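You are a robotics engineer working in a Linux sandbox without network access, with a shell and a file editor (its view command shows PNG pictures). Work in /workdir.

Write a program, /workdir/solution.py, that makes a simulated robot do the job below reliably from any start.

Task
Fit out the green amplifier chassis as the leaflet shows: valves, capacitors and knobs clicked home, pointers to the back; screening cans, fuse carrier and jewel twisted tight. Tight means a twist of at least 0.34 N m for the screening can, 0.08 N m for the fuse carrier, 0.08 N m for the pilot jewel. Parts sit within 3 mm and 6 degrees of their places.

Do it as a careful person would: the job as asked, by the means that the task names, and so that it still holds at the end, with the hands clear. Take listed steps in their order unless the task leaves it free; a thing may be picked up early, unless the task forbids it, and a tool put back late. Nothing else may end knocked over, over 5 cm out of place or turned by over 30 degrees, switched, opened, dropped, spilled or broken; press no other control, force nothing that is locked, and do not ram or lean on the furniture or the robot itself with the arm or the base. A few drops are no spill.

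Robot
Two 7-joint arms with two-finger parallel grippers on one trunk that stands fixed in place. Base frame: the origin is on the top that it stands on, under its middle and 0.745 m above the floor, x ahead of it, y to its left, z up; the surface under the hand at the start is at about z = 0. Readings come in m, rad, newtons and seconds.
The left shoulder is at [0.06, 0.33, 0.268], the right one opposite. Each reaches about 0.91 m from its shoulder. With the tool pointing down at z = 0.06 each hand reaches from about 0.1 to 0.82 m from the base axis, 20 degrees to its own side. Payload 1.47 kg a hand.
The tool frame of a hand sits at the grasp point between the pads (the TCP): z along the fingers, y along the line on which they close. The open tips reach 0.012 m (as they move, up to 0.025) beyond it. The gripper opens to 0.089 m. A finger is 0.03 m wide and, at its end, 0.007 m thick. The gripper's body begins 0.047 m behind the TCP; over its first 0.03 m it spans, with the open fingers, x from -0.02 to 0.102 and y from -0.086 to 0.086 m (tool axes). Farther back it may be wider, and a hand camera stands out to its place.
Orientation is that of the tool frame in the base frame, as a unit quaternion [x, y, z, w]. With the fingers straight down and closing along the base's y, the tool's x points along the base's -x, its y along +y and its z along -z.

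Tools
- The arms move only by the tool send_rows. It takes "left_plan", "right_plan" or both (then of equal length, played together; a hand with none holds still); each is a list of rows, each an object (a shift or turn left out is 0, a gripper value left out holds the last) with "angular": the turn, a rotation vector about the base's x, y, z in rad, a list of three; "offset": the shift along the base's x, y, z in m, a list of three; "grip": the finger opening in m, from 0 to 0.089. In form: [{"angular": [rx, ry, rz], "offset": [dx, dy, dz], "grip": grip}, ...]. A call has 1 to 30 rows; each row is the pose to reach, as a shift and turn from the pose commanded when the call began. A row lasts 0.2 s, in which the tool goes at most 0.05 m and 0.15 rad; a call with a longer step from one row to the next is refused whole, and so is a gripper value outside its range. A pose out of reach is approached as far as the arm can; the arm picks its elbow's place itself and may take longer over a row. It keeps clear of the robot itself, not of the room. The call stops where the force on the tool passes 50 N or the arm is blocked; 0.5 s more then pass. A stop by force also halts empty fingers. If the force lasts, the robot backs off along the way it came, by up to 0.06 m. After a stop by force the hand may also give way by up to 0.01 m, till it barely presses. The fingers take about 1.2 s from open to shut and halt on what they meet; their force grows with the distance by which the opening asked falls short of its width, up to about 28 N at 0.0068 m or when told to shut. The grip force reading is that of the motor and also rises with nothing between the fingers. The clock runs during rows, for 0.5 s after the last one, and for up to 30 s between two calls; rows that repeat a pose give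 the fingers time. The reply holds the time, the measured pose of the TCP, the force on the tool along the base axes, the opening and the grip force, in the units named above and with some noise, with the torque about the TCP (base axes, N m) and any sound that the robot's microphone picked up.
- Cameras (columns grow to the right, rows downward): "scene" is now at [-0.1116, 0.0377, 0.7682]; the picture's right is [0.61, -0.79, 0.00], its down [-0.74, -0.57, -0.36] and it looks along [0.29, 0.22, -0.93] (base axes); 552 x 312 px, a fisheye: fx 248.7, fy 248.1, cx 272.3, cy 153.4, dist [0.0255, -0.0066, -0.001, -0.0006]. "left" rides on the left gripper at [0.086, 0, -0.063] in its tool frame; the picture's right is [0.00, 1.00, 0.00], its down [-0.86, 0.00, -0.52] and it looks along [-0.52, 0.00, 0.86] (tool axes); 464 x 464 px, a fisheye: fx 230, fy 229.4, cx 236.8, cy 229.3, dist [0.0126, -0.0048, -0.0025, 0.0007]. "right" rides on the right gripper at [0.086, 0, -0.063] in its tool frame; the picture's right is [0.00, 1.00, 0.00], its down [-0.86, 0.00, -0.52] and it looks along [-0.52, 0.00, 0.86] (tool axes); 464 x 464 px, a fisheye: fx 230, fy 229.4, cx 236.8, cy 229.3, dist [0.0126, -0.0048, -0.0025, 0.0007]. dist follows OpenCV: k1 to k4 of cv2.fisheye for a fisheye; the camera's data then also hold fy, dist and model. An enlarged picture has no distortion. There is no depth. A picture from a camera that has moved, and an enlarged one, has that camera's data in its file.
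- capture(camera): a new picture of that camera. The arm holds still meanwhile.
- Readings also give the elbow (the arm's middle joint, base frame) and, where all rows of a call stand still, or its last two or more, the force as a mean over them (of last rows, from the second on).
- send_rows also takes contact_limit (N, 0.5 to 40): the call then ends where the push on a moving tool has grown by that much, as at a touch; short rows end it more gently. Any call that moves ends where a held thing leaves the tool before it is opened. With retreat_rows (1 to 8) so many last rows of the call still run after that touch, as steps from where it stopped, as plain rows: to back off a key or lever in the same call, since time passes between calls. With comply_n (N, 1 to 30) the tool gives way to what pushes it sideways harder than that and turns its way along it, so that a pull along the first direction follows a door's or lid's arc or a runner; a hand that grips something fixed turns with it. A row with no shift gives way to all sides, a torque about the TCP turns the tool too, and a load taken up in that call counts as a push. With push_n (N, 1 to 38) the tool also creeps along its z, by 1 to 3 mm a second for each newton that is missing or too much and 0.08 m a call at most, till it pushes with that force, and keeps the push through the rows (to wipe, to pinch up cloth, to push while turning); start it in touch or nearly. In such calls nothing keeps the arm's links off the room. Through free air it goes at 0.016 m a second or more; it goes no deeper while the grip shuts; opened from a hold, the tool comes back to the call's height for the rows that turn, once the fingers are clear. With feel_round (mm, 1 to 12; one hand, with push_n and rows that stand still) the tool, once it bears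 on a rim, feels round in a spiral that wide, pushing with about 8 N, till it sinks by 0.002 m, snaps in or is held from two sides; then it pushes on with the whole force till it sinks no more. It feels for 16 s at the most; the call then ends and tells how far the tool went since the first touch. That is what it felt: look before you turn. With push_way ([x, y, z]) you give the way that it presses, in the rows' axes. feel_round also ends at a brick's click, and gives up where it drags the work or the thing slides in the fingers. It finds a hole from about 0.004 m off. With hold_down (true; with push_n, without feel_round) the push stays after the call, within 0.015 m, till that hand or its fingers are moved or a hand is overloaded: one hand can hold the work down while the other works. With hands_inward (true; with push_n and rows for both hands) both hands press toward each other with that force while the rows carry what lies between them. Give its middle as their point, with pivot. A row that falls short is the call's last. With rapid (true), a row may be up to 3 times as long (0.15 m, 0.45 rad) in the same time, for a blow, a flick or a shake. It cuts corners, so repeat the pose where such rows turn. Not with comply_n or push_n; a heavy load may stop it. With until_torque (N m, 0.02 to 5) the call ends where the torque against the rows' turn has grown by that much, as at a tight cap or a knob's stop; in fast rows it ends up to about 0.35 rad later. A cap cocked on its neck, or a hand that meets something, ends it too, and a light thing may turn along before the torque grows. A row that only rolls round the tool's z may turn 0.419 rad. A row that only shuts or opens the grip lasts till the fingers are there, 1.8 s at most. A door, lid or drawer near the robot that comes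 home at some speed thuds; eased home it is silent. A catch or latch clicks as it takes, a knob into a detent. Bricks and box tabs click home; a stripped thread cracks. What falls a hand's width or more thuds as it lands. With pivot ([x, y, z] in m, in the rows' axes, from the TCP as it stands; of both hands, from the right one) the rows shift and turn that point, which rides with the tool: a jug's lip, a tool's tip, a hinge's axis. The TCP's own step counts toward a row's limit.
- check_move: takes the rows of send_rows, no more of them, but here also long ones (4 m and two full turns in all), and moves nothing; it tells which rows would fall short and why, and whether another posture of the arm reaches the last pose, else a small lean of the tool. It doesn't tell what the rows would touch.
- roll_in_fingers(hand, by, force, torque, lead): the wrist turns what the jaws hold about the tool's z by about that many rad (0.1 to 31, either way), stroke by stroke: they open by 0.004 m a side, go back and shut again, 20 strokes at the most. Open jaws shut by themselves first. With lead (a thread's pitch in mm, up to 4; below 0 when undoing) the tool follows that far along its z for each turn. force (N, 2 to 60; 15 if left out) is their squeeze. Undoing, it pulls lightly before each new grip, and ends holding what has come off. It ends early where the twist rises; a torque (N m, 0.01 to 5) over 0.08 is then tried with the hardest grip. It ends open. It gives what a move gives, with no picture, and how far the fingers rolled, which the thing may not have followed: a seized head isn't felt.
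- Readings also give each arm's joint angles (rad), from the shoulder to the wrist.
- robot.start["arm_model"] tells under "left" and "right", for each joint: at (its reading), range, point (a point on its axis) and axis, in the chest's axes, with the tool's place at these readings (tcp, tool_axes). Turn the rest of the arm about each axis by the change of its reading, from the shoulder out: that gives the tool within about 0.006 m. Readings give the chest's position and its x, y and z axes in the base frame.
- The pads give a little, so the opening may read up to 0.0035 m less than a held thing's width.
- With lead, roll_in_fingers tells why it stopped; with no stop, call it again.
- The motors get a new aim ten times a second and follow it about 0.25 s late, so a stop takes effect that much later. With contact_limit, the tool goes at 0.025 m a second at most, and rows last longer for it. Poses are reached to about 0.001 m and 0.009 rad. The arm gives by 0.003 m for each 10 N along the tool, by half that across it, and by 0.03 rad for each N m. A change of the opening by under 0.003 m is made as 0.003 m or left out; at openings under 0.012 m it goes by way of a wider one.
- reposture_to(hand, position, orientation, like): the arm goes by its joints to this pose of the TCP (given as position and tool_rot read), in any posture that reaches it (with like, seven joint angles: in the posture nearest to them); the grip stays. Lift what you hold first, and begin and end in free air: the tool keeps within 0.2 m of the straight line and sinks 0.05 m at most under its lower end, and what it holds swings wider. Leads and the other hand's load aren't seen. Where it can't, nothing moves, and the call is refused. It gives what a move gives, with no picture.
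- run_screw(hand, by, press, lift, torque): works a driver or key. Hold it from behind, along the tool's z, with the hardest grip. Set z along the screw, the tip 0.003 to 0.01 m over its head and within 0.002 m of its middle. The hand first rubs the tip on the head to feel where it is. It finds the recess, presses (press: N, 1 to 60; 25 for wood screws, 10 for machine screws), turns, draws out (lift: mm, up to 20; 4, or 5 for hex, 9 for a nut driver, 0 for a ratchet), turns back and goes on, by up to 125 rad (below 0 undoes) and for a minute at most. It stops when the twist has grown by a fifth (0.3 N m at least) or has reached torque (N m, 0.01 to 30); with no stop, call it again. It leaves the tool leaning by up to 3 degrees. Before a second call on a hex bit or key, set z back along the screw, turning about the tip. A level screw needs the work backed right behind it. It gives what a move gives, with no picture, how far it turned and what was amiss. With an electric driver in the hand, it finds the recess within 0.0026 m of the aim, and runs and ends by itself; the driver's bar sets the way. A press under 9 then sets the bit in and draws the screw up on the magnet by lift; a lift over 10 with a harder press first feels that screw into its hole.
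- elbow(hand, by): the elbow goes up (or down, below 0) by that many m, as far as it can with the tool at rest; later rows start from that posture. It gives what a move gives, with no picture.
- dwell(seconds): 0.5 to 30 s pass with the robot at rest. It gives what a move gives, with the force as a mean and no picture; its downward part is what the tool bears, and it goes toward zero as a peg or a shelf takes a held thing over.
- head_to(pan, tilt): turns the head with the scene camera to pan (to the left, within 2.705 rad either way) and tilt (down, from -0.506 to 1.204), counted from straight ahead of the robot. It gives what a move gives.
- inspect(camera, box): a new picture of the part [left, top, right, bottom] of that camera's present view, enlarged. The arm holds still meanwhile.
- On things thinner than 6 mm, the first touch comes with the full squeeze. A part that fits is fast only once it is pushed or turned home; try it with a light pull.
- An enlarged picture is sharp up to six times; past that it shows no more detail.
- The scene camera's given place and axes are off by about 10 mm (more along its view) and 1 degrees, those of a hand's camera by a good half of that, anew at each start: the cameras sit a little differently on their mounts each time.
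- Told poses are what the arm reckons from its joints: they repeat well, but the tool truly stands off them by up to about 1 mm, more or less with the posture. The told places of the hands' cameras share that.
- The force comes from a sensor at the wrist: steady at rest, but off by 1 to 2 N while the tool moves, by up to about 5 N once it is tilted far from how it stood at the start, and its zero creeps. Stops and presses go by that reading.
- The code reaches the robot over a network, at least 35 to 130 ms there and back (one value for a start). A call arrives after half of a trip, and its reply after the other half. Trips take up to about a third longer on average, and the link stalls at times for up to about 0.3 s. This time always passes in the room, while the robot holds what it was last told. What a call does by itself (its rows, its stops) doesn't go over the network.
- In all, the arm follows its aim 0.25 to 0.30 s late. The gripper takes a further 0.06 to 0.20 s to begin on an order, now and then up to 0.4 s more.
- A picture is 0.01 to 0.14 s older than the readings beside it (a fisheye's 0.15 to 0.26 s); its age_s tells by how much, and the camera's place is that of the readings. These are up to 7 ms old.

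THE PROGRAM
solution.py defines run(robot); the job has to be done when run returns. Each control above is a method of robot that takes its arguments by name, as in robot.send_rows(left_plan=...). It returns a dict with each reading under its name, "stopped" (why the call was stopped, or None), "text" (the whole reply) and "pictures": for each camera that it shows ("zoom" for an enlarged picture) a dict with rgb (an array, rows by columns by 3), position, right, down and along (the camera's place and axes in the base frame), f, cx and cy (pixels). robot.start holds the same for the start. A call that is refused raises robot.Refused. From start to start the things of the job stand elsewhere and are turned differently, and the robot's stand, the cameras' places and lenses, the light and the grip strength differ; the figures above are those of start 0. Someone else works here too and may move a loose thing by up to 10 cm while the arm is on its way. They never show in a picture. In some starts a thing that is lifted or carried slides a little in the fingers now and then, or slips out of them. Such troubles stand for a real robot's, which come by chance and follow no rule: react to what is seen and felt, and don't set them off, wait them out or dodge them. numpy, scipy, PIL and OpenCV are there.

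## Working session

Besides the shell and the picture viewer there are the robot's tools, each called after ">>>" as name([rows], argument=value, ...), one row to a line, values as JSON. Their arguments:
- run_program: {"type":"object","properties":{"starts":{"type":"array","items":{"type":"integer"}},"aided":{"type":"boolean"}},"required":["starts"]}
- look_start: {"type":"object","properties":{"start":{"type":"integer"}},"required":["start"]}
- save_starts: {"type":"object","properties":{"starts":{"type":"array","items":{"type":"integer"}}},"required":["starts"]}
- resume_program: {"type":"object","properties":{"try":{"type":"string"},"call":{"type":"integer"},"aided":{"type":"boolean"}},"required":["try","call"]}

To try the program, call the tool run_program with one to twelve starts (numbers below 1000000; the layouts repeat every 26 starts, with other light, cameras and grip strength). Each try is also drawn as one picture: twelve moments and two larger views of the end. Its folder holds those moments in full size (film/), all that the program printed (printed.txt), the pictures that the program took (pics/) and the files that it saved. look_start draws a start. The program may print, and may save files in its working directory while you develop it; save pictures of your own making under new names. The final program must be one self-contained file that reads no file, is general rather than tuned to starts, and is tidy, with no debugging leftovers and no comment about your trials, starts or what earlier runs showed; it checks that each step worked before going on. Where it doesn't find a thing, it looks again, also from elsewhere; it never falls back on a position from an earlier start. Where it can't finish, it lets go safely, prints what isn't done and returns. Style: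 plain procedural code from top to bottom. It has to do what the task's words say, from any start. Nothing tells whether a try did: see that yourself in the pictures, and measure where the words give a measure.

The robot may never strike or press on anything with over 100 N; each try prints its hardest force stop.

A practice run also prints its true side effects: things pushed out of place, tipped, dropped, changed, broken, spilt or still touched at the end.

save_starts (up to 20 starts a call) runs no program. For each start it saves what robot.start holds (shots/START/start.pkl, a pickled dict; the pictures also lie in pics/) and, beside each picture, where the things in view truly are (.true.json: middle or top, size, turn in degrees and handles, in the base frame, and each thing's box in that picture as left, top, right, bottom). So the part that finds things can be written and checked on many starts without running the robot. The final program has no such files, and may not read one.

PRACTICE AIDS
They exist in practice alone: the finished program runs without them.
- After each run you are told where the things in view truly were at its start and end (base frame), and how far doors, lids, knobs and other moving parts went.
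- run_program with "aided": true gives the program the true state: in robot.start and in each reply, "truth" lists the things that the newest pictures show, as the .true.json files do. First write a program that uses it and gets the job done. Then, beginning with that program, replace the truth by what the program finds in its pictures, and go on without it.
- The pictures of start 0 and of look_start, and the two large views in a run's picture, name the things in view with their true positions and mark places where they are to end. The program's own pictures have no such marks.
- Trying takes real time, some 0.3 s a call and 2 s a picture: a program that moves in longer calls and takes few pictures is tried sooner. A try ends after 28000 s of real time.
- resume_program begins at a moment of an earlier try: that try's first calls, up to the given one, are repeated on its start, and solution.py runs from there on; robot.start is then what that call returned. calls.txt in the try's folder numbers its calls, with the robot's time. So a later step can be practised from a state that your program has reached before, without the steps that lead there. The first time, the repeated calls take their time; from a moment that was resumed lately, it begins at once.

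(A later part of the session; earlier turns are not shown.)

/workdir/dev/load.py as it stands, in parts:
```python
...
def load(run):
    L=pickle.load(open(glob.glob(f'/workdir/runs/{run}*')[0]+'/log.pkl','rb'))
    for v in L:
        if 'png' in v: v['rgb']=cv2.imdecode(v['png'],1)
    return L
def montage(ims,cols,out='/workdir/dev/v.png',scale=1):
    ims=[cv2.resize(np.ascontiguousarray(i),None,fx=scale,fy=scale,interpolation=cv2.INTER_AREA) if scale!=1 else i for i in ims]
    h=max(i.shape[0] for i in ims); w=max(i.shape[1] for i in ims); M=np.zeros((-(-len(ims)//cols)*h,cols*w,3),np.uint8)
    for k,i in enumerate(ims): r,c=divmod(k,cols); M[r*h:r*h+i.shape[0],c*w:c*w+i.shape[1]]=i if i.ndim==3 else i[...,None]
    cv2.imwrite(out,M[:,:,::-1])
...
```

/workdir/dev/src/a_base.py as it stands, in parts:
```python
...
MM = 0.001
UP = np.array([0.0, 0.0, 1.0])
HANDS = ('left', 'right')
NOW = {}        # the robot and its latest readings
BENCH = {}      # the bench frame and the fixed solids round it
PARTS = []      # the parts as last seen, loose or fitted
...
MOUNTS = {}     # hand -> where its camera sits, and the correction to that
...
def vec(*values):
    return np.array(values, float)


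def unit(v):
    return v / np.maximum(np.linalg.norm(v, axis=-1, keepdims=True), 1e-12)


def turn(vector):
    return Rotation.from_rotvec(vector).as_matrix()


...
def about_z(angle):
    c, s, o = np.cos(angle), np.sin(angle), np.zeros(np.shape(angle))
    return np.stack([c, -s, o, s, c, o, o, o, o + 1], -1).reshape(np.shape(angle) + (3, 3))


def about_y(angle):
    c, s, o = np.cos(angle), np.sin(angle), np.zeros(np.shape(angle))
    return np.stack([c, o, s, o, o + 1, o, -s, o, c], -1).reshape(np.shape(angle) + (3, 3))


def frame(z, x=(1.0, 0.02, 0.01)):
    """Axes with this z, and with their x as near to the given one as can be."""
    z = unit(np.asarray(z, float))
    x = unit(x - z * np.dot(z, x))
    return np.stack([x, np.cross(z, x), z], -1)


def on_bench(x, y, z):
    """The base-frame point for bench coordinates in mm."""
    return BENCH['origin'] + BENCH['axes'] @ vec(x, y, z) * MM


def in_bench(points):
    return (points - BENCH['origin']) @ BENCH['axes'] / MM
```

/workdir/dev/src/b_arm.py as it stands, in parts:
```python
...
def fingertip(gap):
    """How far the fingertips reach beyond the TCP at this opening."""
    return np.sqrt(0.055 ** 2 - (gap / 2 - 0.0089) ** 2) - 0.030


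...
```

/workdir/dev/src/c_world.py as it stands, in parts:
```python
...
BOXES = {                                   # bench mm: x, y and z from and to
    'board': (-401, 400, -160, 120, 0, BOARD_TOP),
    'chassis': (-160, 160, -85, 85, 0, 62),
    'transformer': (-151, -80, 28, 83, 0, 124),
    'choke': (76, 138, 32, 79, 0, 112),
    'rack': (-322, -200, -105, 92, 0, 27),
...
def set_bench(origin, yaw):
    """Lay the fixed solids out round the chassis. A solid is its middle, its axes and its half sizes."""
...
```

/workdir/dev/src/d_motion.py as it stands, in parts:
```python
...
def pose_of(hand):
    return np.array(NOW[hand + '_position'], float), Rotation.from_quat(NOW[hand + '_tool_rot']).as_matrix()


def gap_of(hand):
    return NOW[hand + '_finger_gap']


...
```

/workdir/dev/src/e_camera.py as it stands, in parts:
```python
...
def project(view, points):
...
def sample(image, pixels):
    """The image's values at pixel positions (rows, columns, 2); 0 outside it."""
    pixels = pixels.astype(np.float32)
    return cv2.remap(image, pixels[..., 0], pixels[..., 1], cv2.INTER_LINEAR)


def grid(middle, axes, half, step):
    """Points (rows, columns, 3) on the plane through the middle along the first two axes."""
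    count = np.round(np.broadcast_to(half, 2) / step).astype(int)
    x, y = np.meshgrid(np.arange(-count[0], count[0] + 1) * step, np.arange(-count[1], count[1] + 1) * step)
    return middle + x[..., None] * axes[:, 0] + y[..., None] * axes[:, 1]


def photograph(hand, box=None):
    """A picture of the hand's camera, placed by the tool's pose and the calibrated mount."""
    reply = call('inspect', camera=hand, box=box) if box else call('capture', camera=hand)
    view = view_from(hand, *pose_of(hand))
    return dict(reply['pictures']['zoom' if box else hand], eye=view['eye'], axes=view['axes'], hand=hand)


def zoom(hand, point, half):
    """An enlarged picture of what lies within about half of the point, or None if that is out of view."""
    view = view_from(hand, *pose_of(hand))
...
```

View /workdir/dev/v.png

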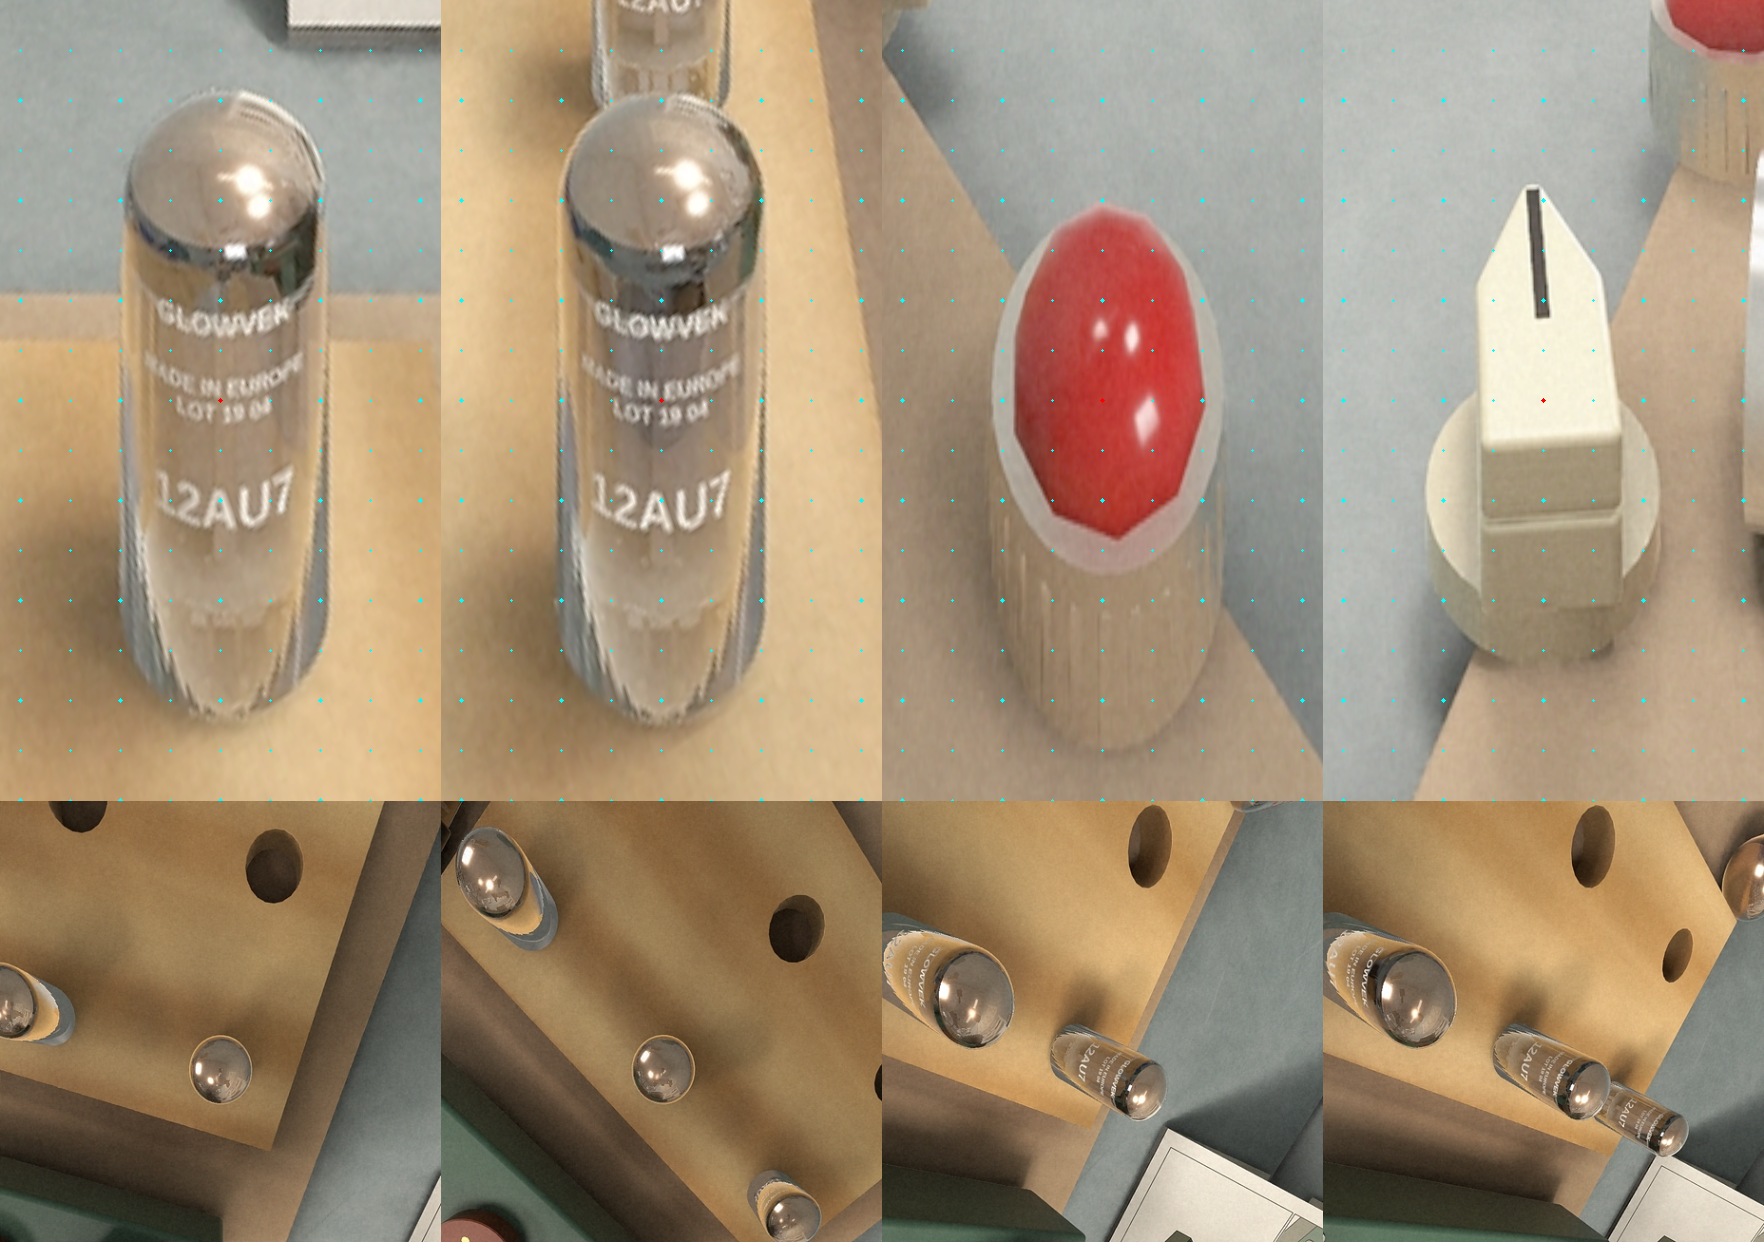

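```bash
cd /workdir; cat > dev/src/g_parts.py <<'EOF'
# ---------------------------------------------------------------- the parts

def turned(*profile):
    """The corners of a body of revolution, from (radius, height) pairs in mm."""
    ring = about_z(np.arange(24) * np.pi / 12)[:, :, 0]
    return np.vstack([radius * ring + height * UP for radius, height in profile]) * MM


def prism(low, high, *half_outline):
    return np.array([(x, side * y, z) for x, y in half_outline for side in (1, -1) for z in (low, high)]) * MM


def octal_valve(foot):
    return [('pins', turned((3.8, 0), (9.8, 2), (9.8, 12.5))), (foot, turned((16.2, 12.5), (16.2, 40))),
            ('glass', turned((15.1, 40), (15.1, 77), (13.5, 82.5), (9.5, 87.3), (3, 90)))]


# A part's own frame has its origin in the middle of its underside, z up, and x along a knob's pointer.
# Its shape is a stack of convex pieces, each of one material.
SHAPES = {
    'knob': [('cream', turned((11.4, 0), (11.4, 5.5))),
             ('cream', prism(5.5, 21, (-12, 6.4), (5.3, 6.4), (16.7, 0.8))),
             ('line', prism(21, 21.1, (0, 0.8), (15.5, 0.8)))],
    'jewel': [('mirror', turned((11.3, 0), (11.3, 14))), ('metal', turned((11.3, 14), (11.3, 14.1))),
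              ('red', turned((9.2, 14.1), (8, 18), (5, 21.3), (1, 22.7)))],
    'fuse': [('metal', turned((3, 0), (3, 10.7))), ('black', turned((3.7, 10.7), (3.7, 18))),
             ('black', turned((11.5, 18), (11.5, 30.3), (10, 31.3)))],
    'capacitor': [('blue', turned((16.8, 0), (17.5, 1), (17.5, 69), (16.8, 70))),
                  ('disc', turned((13.5, 70), (13.5, 70.1)))],
    'small valve': [('pins', turned((6.5, 0), (6.5, 6))),
                    ('glass', turned((9, 6), (10.4, 8), (10.4, 47), (9, 51.5), (6, 54.6), (2, 56)))],
    'can': [('hollow', turned((12, -0.1), (12, 0))), ('metal', turned((14.6, 0), (14.6, 69.4))),
            ('hollow', turned((4, 69.4), (4, 69.5)))],
    'black valve': octal_valve('black'),
    'brown valve': octal_valve('brown'),
}
HULLS = {                                   # mm: radius and heights of the cylinders that hold a part
    'knob': [(11.5, 0, 21)], 'jewel': [(11.4, 0, 15), (8, 15, 23)], 'fuse': [(3.7, 0, 18), (11.7, 18, 31.3)],
    'capacitor': [(17.5, 0, 70)], 'small valve': [(6.5, 0, 6), (10.5, 6, 56)], 'can': [(14.8, 0, 69.5)],
    'black valve': [(10, 0, 12.5), (16.2, 12.5, 90)], 'brown valve': [(10, 0, 12.5), (16.2, 12.5, 90)],
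}
RACK_HOLES = {'small valve': [(-223.5, y, 21) for y in (-75, -5, 65)],      # bench mm of the underside
              'black valve': [(-291.5, y, 15) for y in (-75, -5, 65)],
              'brown valve': [(-291.5, y, 15) for y in (-75, -5, 65)]}


def height_of(kind):
    return HULLS[kind][-1][2] * MM


def middle_of(part):
    return part['at'] + part['axes'][:, 2] * height_of(part['kind']) / 2


def placed(kind, middle, axes):
    return {'kind': kind, 'at': middle - axes[:, 2] * height_of(kind) / 2, 'axes': axes}


def corners_of(part):
    return part['at'] + np.vstack([corners for _, corners in SHAPES[part['kind']]]) @ part['axes'].T


def part_solids(part):
    at, axes = part['at'], part['axes']
    solids = [(at + axes[:, 2] * (low + high) / 2 * MM, axes, vec(radius, (high - low) / 2) * MM)
              for radius, low, high in HULLS[part['kind']]]
    if part['kind'] == 'knob':
        solids.append((at + axes @ vec(2.4, 0, 13.3) * MM, axes, vec(14.4, 6.4, 7.7) * MM))
    return solids


def part_balls(part):
    """The part as a set of small balls on its outside."""
    balls = []
    for radius, low, high in HULLS[part['kind']]:
        heights = np.linspace(low + 2, high - 2, int((high - low) / 14) + 2)
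        balls += [turned(*[(radius - 2, z) for z in heights])[::3]]
    if part['kind'] == 'knob':
        balls += [prism(8, 19, (-10, 4.4), (14.7, 0))]
    centres = part['at'] + np.vstack(balls) @ part['axes'].T
    return np.c_[centres, np.full(len(centres), 0.002)]


def floor_under(point):
    """The height of the table, the board, the rack or the chassis under this point."""
    x, y, _ = in_bench(point)
    tops = [z1 for x0, x1, y0, y1, _, z1 in (BOXES[name] for name in ('board', 'rack', 'chassis'))
            if x0 < x < x1 and y0 < y < y1]
    return BENCH['origin'][2] + max(tops, default=0) * MM


def rest_turns(kind):
    """The ways in which a loose part can lie or stand."""
    yaws = about_z(np.arange(24) * np.pi / 12)
    if kind == 'knob':
        return [yaw @ lean for lean in map(turn, vec(0, 1.83, -1.83, np.pi)[:, None] * (1, 0, 0)) for yaw in yaws]
    ends = [] if 'valve' in kind else [np.eye(3), about_y(np.pi)]
    return list(yaws @ about_y(np.pi / 2)) + ends


def resting(kind, axes, floor):
    """The height of the part's middle when it rests on the floor turned like this."""
    return floor - corners_of(placed(kind, np.zeros(3), axes))[:, 2].min()


EOF
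cat > dev/src/h_vision.py <<'EOF'
# ---------------------------------------------------------------- seeing the parts

# The looks of a pixel are its brightness, its red and its blue against its green, and its contrast
# with its neighbours, all as logarithms after balancing the picture. Each entry is mean and spread.
GROUNDS = {
    'table': ((4.75, -0.04, -0.04, -3.9), (0.25, 0.03, 0.03, 0.45)),
    'board': ((4.90, 0.20, -0.24, -3.9), (0.25, 0.03, 0.04, 0.45)),
    'rack': ((5.00, 0.24, -0.55, -3.8), (0.30, 0.05, 0.10, 0.50)),
    'chassis': ((4.40, -0.24, -0.20, -3.6), (0.30, 0.06, 0.06, 0.60)),
}
MATERIALS = {
    'cream': ((5.15, 0.03, -0.22, -3.0), (0.35, 0.04, 0.08, 0.9)),
    'line': ((4.30, 0.02, -0.10, -1.0), (0.40, 0.06, 0.10, 0.5)),
    'black': ((3.70, 0.04, -0.02, -2.8), (0.35, 0.07, 0.07, 0.7)),
    'metal': ((5.15, 0.02, -0.04, -2.8), (0.30, 0.05, 0.06, 0.8)),
    'hollow': ((4.30, 0.04, -0.08, -2.2), (0.45, 0.08, 0.08, 0.8)),
    'disc': ((4.90, 0.04, -0.04, -3.0), (0.45, 0.10, 0.10, 1.0)),
    'glass': ((4.70, 0.07, -0.10, -2.0), (0.35, 0.10, 0.12, 0.7)),
    'pins': ((4.40, 0.04, -0.08, -1.2), (0.60, 0.08, 0.10, 0.7)),
    'red': ((4.40, 1.50, 0.00, -2.6), (0.40, 0.35, 0.12, 0.8)),
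    'brown': ((4.50, 0.70, -0.28, -3.2), (0.35, 0.15, 0.12, 0.8)),
    'blue': ((4.30, -0.45, 0.55, -3.2), (0.35, 0.17, 0.15, 0.8)),
}
ANYTHING = ((4.6, 0.05, -0.1, -2.6), (0.7, 0.22, 0.22, 1.2))


def pierce(eye, rays, solid):
    """How far each ray runs until it enters the solid; infinite where it misses it."""
    middle, axes, half = solid
    start, along = (eye - middle) @ axes, rays @ axes + 1e-12
    ends = (-half[[0, -2, -1]] - start) / along, (half[[0, -2, -1]] - start) / along
    near, far = np.minimum(*ends).max(-1), np.maximum(*ends).min(-1)
    if len(half) == 2:
        a, b = (along[..., :2] ** 2).sum(-1), along[..., :2] @ start[:2]
        root = np.sqrt((b * b - a * (start[:2] @ start[:2] - half[0] ** 2)).clip(0))
        near, far = np.maximum(near, (-b - root) / a), np.minimum(far, (root - b) / a)
    return np.where((near < far) & (near > 0), near, np.inf)


def rays_of(view, pixels):
    flat = (pixels - vec(view['cx'], view['cy'])) / view['f']
    return unit(np.concatenate([flat, np.ones(flat.shape[:-1] + (1,))], -1) @ view['axes'].T)


def gripper_solids(hand):
    """The fingers and the palm, as far as the hand's own camera sees them."""
    (position, axes), half = pose_of(hand), gap_of(hand) / 2
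    tip = fingertip(2 * half)
    boxes = [((0, 0, -0.085), (0.03, 0.09, 0.04))]
    for s in (1, -1):
        boxes += [((0, s * (half + 0.008), tip - 0.025), (0.0155, 0.008, 0.0255)),
                  ((0, s * (half + 0.03), -0.04), (0.018, 0.028, 0.03))]
    return [(position + axes @ middle, axes, vec(*size)) for middle, size in boxes]


def fit_of(looks, model):
    """The logarithm of how well the looks suit a model, with room for outliers."""
    mean, spread = np.float32(model)
    return -5 * np.log1p((((looks - mean) / spread) ** 2).sum(-1) / 6) - np.log(spread).sum()


def study(picture, point, half, step):
    """The picture redrawn to face the point at step metres a pixel, with each material's evidence."""
    count, reach = int(half / step), np.linalg.norm(point - picture['eye'])
    view = dict(eye=picture['eye'], axes=frame(point - picture['eye'], picture['axes'][:, 0]), f=reach / step,
                cx=count, cy=count, step=step, point=point)
    source = project(picture, grid(point, view['axes'], count * step, step))
    view['rgb'], size = sample(picture['rgb'], source), (2 * count + 1,) * 2
    logs = np.log(cv2.GaussianBlur(view['rgb'].astype(np.float32), (0, 0), 0.8) + 8)
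    rays = rays_of(view, np.dstack(np.meshgrid(*[(np.arange(100) + 0.5) * size[0] / 100 - 0.5] * 2)))
    depth, ground = (BENCH['origin'][2] - view['eye'][2]) / rays[..., 2].clip(None, -0.01), np.zeros((100, 100), int)
    others = [solid for part in PARTS if part.get('fitted') for solid in part_solids(part)]
    for name, solid in [*BENCH['solids'].items(), *enumerate(others + picture['gripper'])]:
        run = pierce(view['eye'], rays, solid)
        ground[run < depth] = list(GROUNDS).index(name) if name in GROUNDS else -1
        depth = np.minimum(depth, run)
    x, y, _ = in_bench(view['eye'] + depth[..., None] * rays).transpose(2, 0, 1)
    ground[(y < -370) | (np.abs(x) > 700)] = -1
    inside = ((source > 1) & (source < len(picture['rgb']) - 2)).all(-1)
    view['depth'] = cv2.resize(depth, size, interpolation=cv2.INTER_NEAREST) * inside
    view['ground'] = np.where(inside, cv2.resize(ground, size, interpolation=cv2.INTER_NEAREST), -1)
    red, green, blue = logs.transpose(2, 0, 1)
    slope = np.hypot(*np.gradient(cv2.GaussianBlur(green, (0, 0), 0.0003 / step))) * MM / step
    looks = np.dstack([logs.mean(-1), red - green, blue - green,
                       np.log(cv2.GaussianBlur(slope, (0, 0), 0.0007 / step) + 0.01)])
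    means = np.float32([mean for mean, _ in GROUNDS.values()])
    known = view['ground'] >= 0
    if known.any():
        looks[..., :3] -= np.median((looks[known] - means[view['ground'][known]])[::7], 0)[:3]
    plain = fit_of(looks, ANYTHING) - np.where(known, 2.5, 0)
    for k, model in enumerate(GROUNDS.values()):
        near = cv2.dilate(np.uint8(view['ground'] == k), np.ones((int(0.008 / step),) * 2)) > 0
        plain[near] = np.maximum(plain[near], fit_of(looks[near], model))
    view['evidence'] = {name: np.float32((fit_of(looks, model) - plain).clip(-3, 3) * inside)
                        for name, model in MATERIALS.items()}
    view['evidence']['mirror'] = view['evidence'][None] = np.zeros(size, np.float32)
    return dict(view, logs=logs, looks=looks)


def paint(view, part, size, scale=1.0, shift=0.0):
    """An image with the number of the part's piece seen in each pixel, or -1; and the pieces' pixels."""
    pieces = [corners for _, corners in SHAPES[part['kind']]]
    level = (view['eye'] - part['at']) @ part['axes'][:, 2]
    pixels = [np.float32(project(view, part['at'] + corners @ part['axes'].T) * scale + shift) for corners in pieces]
    image = np.full((size, size), -1, np.int8)
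    for k in np.argsort([-abs(np.clip(level, c[:, 2].min(), c[:, 2].max()) - level) for c in pieces]):
        cv2.fillConvexPoly(image, np.int32(np.round(cv2.convexHull(pixels[k]) * 16)), int(k), shift=4)
    return image, pixels


def search(view, kind, point, reach, step, turns):
    """For the part resting within reach of the point: the best score at each offset, and a function's worth
    of data to rebuild the pose there."""
    raise NotImplementedError


def outline(view, part):
    """Points on the part's visible edges, the edges' normals, and the evidence for an edge along these."""
    image, pixels = paint(view, part, len(view['rgb']))
    materials = [material for material, _ in SHAPES[part['kind']]] + [None]
    points, normals, pieces = [], [], []
    for k, (_, corners) in enumerate(SHAPES[part['kind']]):
        loop = cv2.convexHull(pixels[k], returnPoints=False)[:, 0]
        loop = np.r_[loop, loop[0]]
        sides = np.diff(pixels[k][loop], axis=0)
        length = np.r_[0, np.linalg.norm(sides, axis=1).cumsum()]
        at = np.arange(0.5, length[-1], 0.0012 / view['step'])
        points.append(np.transpose([np.interp(at, length, values) for values in corners[loop].T]))
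        normals.append(unit(sides[np.searchsorted(length, at) - 1, ::-1] * (1, -1)))
        pieces += [k] * len(at)
    points, normals = part['at'] + np.vstack(points) @ part['axes'].T, np.vstack(normals)
    on = project(view, points)
    probes = np.int32(np.round([on - 1.6 * normals, on + 1.6 * normals, on])).clip(0, len(image) - 1)
    inner, outer = image[probes[:2, :, 1], probes[:2, :, 0]]
    run = np.linalg.norm(points - view['eye'], axis=1)
    keep = (inner == pieces) & (outer != inner) & (run < view['depth'][probes[2, :, 1], probes[2, :, 0]] + 0.004)
    points, normals, on, inner, outer = points[keep], normals[keep], on[keep], inner[keep], outer[keep]
    if len(points) < 10:
        return None
    lines = on[:, None] + normals[:, None] * ALONG[:, None] * MM / view['step']
    across = normals[:, None, ::-1] * (1, -1) * 0.0004 / view['step']
    logs = sum(sample(view['logs'], lines + k * across) for k in (-1, 0, 1)) / 3
    contrast = np.linalg.norm(np.gradient(logs, axis=1), axis=-1) * max(1.0, view['step'] / 0.0003)
    edge = contrast ** 2 / (contrast ** 2 + 0.02 ** 2) + 0.25 * np.log1p(contrast / 0.05)
    evidence = np.array([sample(view['evidence'][material], lines) for material in materials])
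    lead = (evidence[inner, np.arange(len(inner))] - evidence[outer, np.arange(len(inner))]).clip(-3, 3)
    region = 0.25 * (lead.cumsum(1) - lead / 2)
    return points, normals, edge, 3 * edge + 0.6 * (region - region.max(1, keepdims=True)).clip(-5)


ALONG = np.arange(-20, 21) * 0.25           # mm across an edge


def refine(views, part, slack, windows=(2.5, 1.2, 0.6, 0.35), axes=np.eye(3)):
    """Move the part until its edges lie on those in the views. slack says how far its shift and its turn
    (along and about these axes) may stray from the pose given."""
    both = np.kron(np.eye(2), axes)
    firm, total = both @ np.diag(1 / np.square(slack)) @ both.T, np.zeros(6)
    for window in windows:
        slopes, scores, middle = [], [], middle_of(part)
        for view in views:
            seen = outline(view, part)
            if seen is not None:
                points, normals, _, score = seen
                moved = project(view, points[:, None] + 1e-4 * np.eye(3)) - project(view, points)[:, None]
                slope = (moved * normals[:, None]).sum(-1) / 1e-4 * view['step'] / MM
                slopes.append(np.c_[slope, np.cross(points - middle, slope)])
                scores.append(score)
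        if not slopes:
            break
        slope, chance, change = np.vstack(slopes), np.exp(np.vstack(scores)), np.zeros(6)
        for _ in range(8):
            weight = chance * np.exp(-0.5 * ((ALONG - (slope @ change)[:, None]) / window) ** 2)
            mass = weight.sum(1) + 1e-9
            trust = mass / (mass + 8 * window / 0.25) / (3 * (0.3 + window) ** 2)
            offset = weight @ ALONG / mass
            change = np.linalg.solve(slope.T * trust @ slope + firm, slope.T @ (trust * offset) - firm @ total)
        total += change
        part = dict(part, **placed(part['kind'], middle + change[:3], turn(change[3:]) @ part['axes']))
    return part


def rate(views, part):
    """How well the part in this pose suits the views: its evidence in all, and per area and per edge."""
    area = colour = length = sharp = 1e-6
    for view in views:
        image, seen = paint(view, part, len(view['rgb']))[0], outline(view, part)
        if seen is not None:
            image[view['depth'] < np.linalg.norm(middle_of(part) - view['eye']) - 0.03] = -1
            for k, (material, _) in enumerate(SHAPES[part['kind']]):
                colour += view['evidence'][material][image == k].sum() * (view['step'] / MM) ** 2
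            area += (image >= 0).sum() * (view['step'] / MM) ** 2
            length += len(seen[2])
            sharp += seen[2][:, np.abs(ALONG) < 0.3].max(1).clip(0, 1.2).sum()
    return dict(part, score=colour + 12 * (sharp - 0.5 * length), colour=colour / area, sharp=sharp / length)


EOF
python3 - <<'EOF'
s=open('/workdir/dev/src/h_vision.py').read()
i=s.index('def search('); j=s.index('def outline(')
s=s[:i]+'''def search(view, kind, point, reach, step, turns, most):
    """The likeliest poses, at most so many, of a part that rests within reach of the point."""
    scale, margin = view['step'] / step, int(0.7 * height_of(kind) / step) + 6
    count = margin + int(reach / step)
    source = project(view, point) + grid(np.zeros(2), np.eye(2), count, 1) / scale
    materials = [material for material, _ in SHAPES[kind]]
    image = np.dstack([sample(cv2.blur(view['evidence'][m], (round(1 / scale),) * 2), source) for m in materials])
    floor, maps, heights = floor_under(point), [], []
    for axes in turns:
        heights.append(resting(kind, axes, 0))
        middle = view['eye'] + (point - view['eye']) * (view['eye'][2] - floor - heights[-1]) / (view['eye'] - point)[2]
        pattern = paint(view, placed(kind, middle, axes), 2 * margin + 1, scale, margin - project(view, point) * scale)
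        pattern = np.float32(pattern[0][..., None] == np.arange(len(materials)))
        maps.append(cv2.matchTemplate(image, pattern, cv2.TM_CCORR) * (step / MM) ** 2)
    maps, found = np.array(maps), []
    while len(found) < most and maps.max() > 0:
        k, v, u = np.unravel_index(maps.argmax(), maps.shape)
        ray = rays_of(view, source[v + margin, u + margin])
        middle = view['eye'] + ray * (floor + heights[k] - view['eye'][2]) / ray[2]
        middle = view['eye'] + ray * (floor_under(middle) + heights[k] - view['eye'][2]) / ray[2]
        found.append(dict(placed(kind, middle, turns[k]), score=maps.max()))
        sides = [0, 2] if kind == 'knob' else [2]
        alike = ((np.array(turns) * turns[k]).sum(1)[:, sides] > 0.6).all(1) | (reach > 0.05)
        near = int(0.45 * height_of(kind) / step) + 2
        maps[alike, max(v - near, 0):v + near + 1, max(u - near, 0):u + near + 1] = 0
    return found


'''+s[j:]
open('/workdir/dev/src/h_vision.py','w').write(s)
s=open('/workdir/dev/src/e_camera.py').read()
s=s.replace("axes=view['axes'], hand=hand)\n\n\ndef zoom","axes=view['axes'],\n                gripper=gripper_solids(hand))\n\n\ndef zoom")
open('/workdir/dev/src/e_camera.py','w').write(s)
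EOF
cat >> dev/load.py <<'EOF'
KIND={'pointer knob':'knob','pilot jewel':'jewel','fuse carrier':'fuse','tall can capacitor':'capacitor','small glass valve':'small valve','screening can':'can','black-footed valve':'black valve','brown-footed valve':'brown valve'}
def enter(v):
    """restore NOW and BENCH for a logged picture"""
    set_bench(*v['bench'])
    for h in HANDS:
        (p,R),q,g=v[h]; NOW[h+'_position']=p; NOW[h+'_tool_rot']=Rotation.from_matrix(R).as_quat(); NOW[h+'_joint angles']=q; NOW[h+'_finger_gap']=g
        if 'mounts' in v: MOUNTS[h]=dict(v['mounts'][h],rgb=np.zeros((464,464,3),np.uint8))
    if 'gripper' not in v: v['gripper']=gripper_solids(v.get('hand','left'))
    return v
def overlay(view,parts,cols=((255,255,0),(0,255,255),(255,0,255)),txt=None):
    im=view['rgb'].copy()
    for p,c in zip(parts,list(cols)+[(255,255,0)]*30):
        o=outline(view,p)
        if o is None: continue
        for u in project(view,o[0]): cv2.circle(im,tuple(np.int32(u*16).tolist()),10,c,-1,cv2.LINE_AA,4)
    if txt:
        for k,t in enumerate(txt.split('\n')): cv2.putText(im,t,(3,16+17*k),0,0.55,(255,255,255),1,cv2.LINE_AA)
    return im
EOF
cat > dev/t1.py <<'EOF'
exec(open('/workdir/dev/load.py').read())
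starts=[int(a) for a in sys.argv[1:]] or (0,4,6,14,21,24,11,2)
ims=[]; OUT=[]
for s in starts:
    L=load('021_start%d'%s); G={}
    for v in L:
        if v['tag']=='close': G.setdefault(tuple(v['thing']['centre']),[]).append(v)
    for c,vs in G.items():
        t=vs[0]['thing']; kind=KIND.get(t['name'])
        if kind is None: continue
        t0=time.time(); c=vec(*c); half=0.065 if height_of(kind)>0.05 else 0.045
        views=[study(enter(v),c,half,0.0003 if half>0.05 else 0.00022) for v in vs]; t1=time.time()
        cands=search(views[0],kind,c,0.012,0.001,rest_turns(kind),4)
        for h in RACK_HOLES.get(kind,()):
            p=dict(kind=kind,at=on_bench(*h),axes=np.eye(3))
            if np.linalg.norm(middle_of(p)-c)<0.02: cands.append(p)
        t2=time.time()
        res=sorted([rate(views,refine(views,p,(0.01,0.01,0.004,0.2,0.2,0.3))) for p in cands],key=lambda p:-p['score'])
        if not res: print(s,kind,'none'); ims+=[overlay(w,[],txt='none') for w in views]; continue
        p=res[0]; m=middle_of(p)+(p['axes'][:,0]*0.0023 if kind=='knob' else 0); e=(m-c)*1e3; tilt=np.degrees(np.arccos(p['axes'][2,2]))
        bad=np.abs(e).max()>1.5 or abs(tilt-t['tilt'])>3
        print('%s %2d %-12s n%d'%('!!' if bad else '  ',s,kind,len(views)),e.round(1),'tilt %.0f/%d'%(tilt,t['tilt']),'score %.0f next %.0f col %.2f sharp %.2f'%(p['score'],res[1]['score'] if len(res)>1 else 0,p['colour'],p['sharp']),'t %.2f %.2f %.2f'%(t1-t0,t2-t1,time.time()-t2))
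        ims+=[overlay(w,[p],txt='%d %s'%(s,kind)) for w in views]; OUT.append((s,p,bad,[ (w['looks'],paint(w,p,len(w['rgb']))[0],w['ground']) for w in views]))
montage(ims[:40],8,scale=0.55)
pickle.dump(OUT,open('/tmp/fits.pkl','wb'))
EOF
python3 dev/t1.py 0
```

```text
    0 can          n2 [-0.4 -0.4 -0.3] tilt 91/90 score 9521 next 9458 col 1.62 sharp 1.11 t 0.24 0.06 0.05
    0 jewel        n2 [-0.4  0.1  0.2] tilt 1/0 score 3787 next 1348 col 2.07 sharp 1.17 t 0.21 0.03 0.04
    0 knob         n2 [-0.6  0.1 -0.8] tilt 0/0 score 4368 next 2685 col 2.26 sharp 1.18 t 0.21 0.09 0.04
    0 can          n2 [-0.6  0.3  0.2] tilt 92/90 score 12119 next 10843 col 2.23 sharp 1.15 t 0.23 0.06 0.06
    0 knob         n2 [ 0.6  0.4 -0.2] tilt 100/100 score 5198 next 4233 col 2.67 sharp 1.18 t 0.26 0.10 0.05
    0 knob         n2 [-0.3 -0.1  0.4] tilt 107/107 score 5503 next 4941 col 2.95 sharp 1.18 t 0.27 0.10 0.05
    0 knob         n2 [ 0.1  0.5 -0.8] tilt 0/0 score 4087 next 2161 col 2.02 sharp 1.17 t 0.26 0.10 0.06
    0 fuse         n2 [-0.3 -0.3 -0.5] tilt 89/90 score 3776 next 3056 col 2.17 sharp 1.20 t 0.27 0.04 0.06
    0 can          n2 [ 0.  -0.2  0.3] tilt 80/79 score 11710 next 11527 col 2.16 sharp 1.13 t 0.29 0.06 0.07
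    0 small valve  n2 [-0.9  0.6  0.7] tilt 2/0 score 4624 next 0 col 2.44 sharp 1.16 t 0.31 0.04 0.01
!!  0 brown valve  n1 [-3.6 -0.3  2.8] tilt 88/91 score 5958 next 0 col 2.01 sharp 1.19 t 0.15 0.08 0.01
    0 small valve  n2 [-0.1  0.2  0.8] tilt 2/0 score 3546 next 0 col 1.63 sharp 1.18 t 0.29 0.03 0.01
!!  0 capacitor    n2 [ 0.7 -1.  -3.2] tilt 95/90 score 16134 next 16109 col 2.57 sharp 1.14 t 0.30 0.04 0.08
    0 small valve  n2 [-0.7  0.7  1. ] tilt 2/0 score 3875 next 1453 col 1.87 sharp 1.17 t 0.31 0.03 0.04
    0 capacitor    n2 [0.4 0.4 0.1] tilt 91/90 score 15722 next 14203 col 2.54 sharp 1.20 t 0.30 0.04 0.08
!!  0 black valve  n2 [ 0.3  0.6 -1.6] tilt 89/91 score 16838 next 10080 col 2.65 sharp 1.17 t 0.30 0.07 0.10
    0 black valve  n2 [-0.4  0.1 -0.2] tilt 89/91 score 15736 next 8641 col 2.54 sharp 1.13 t 0.30 0.08 0.04
```

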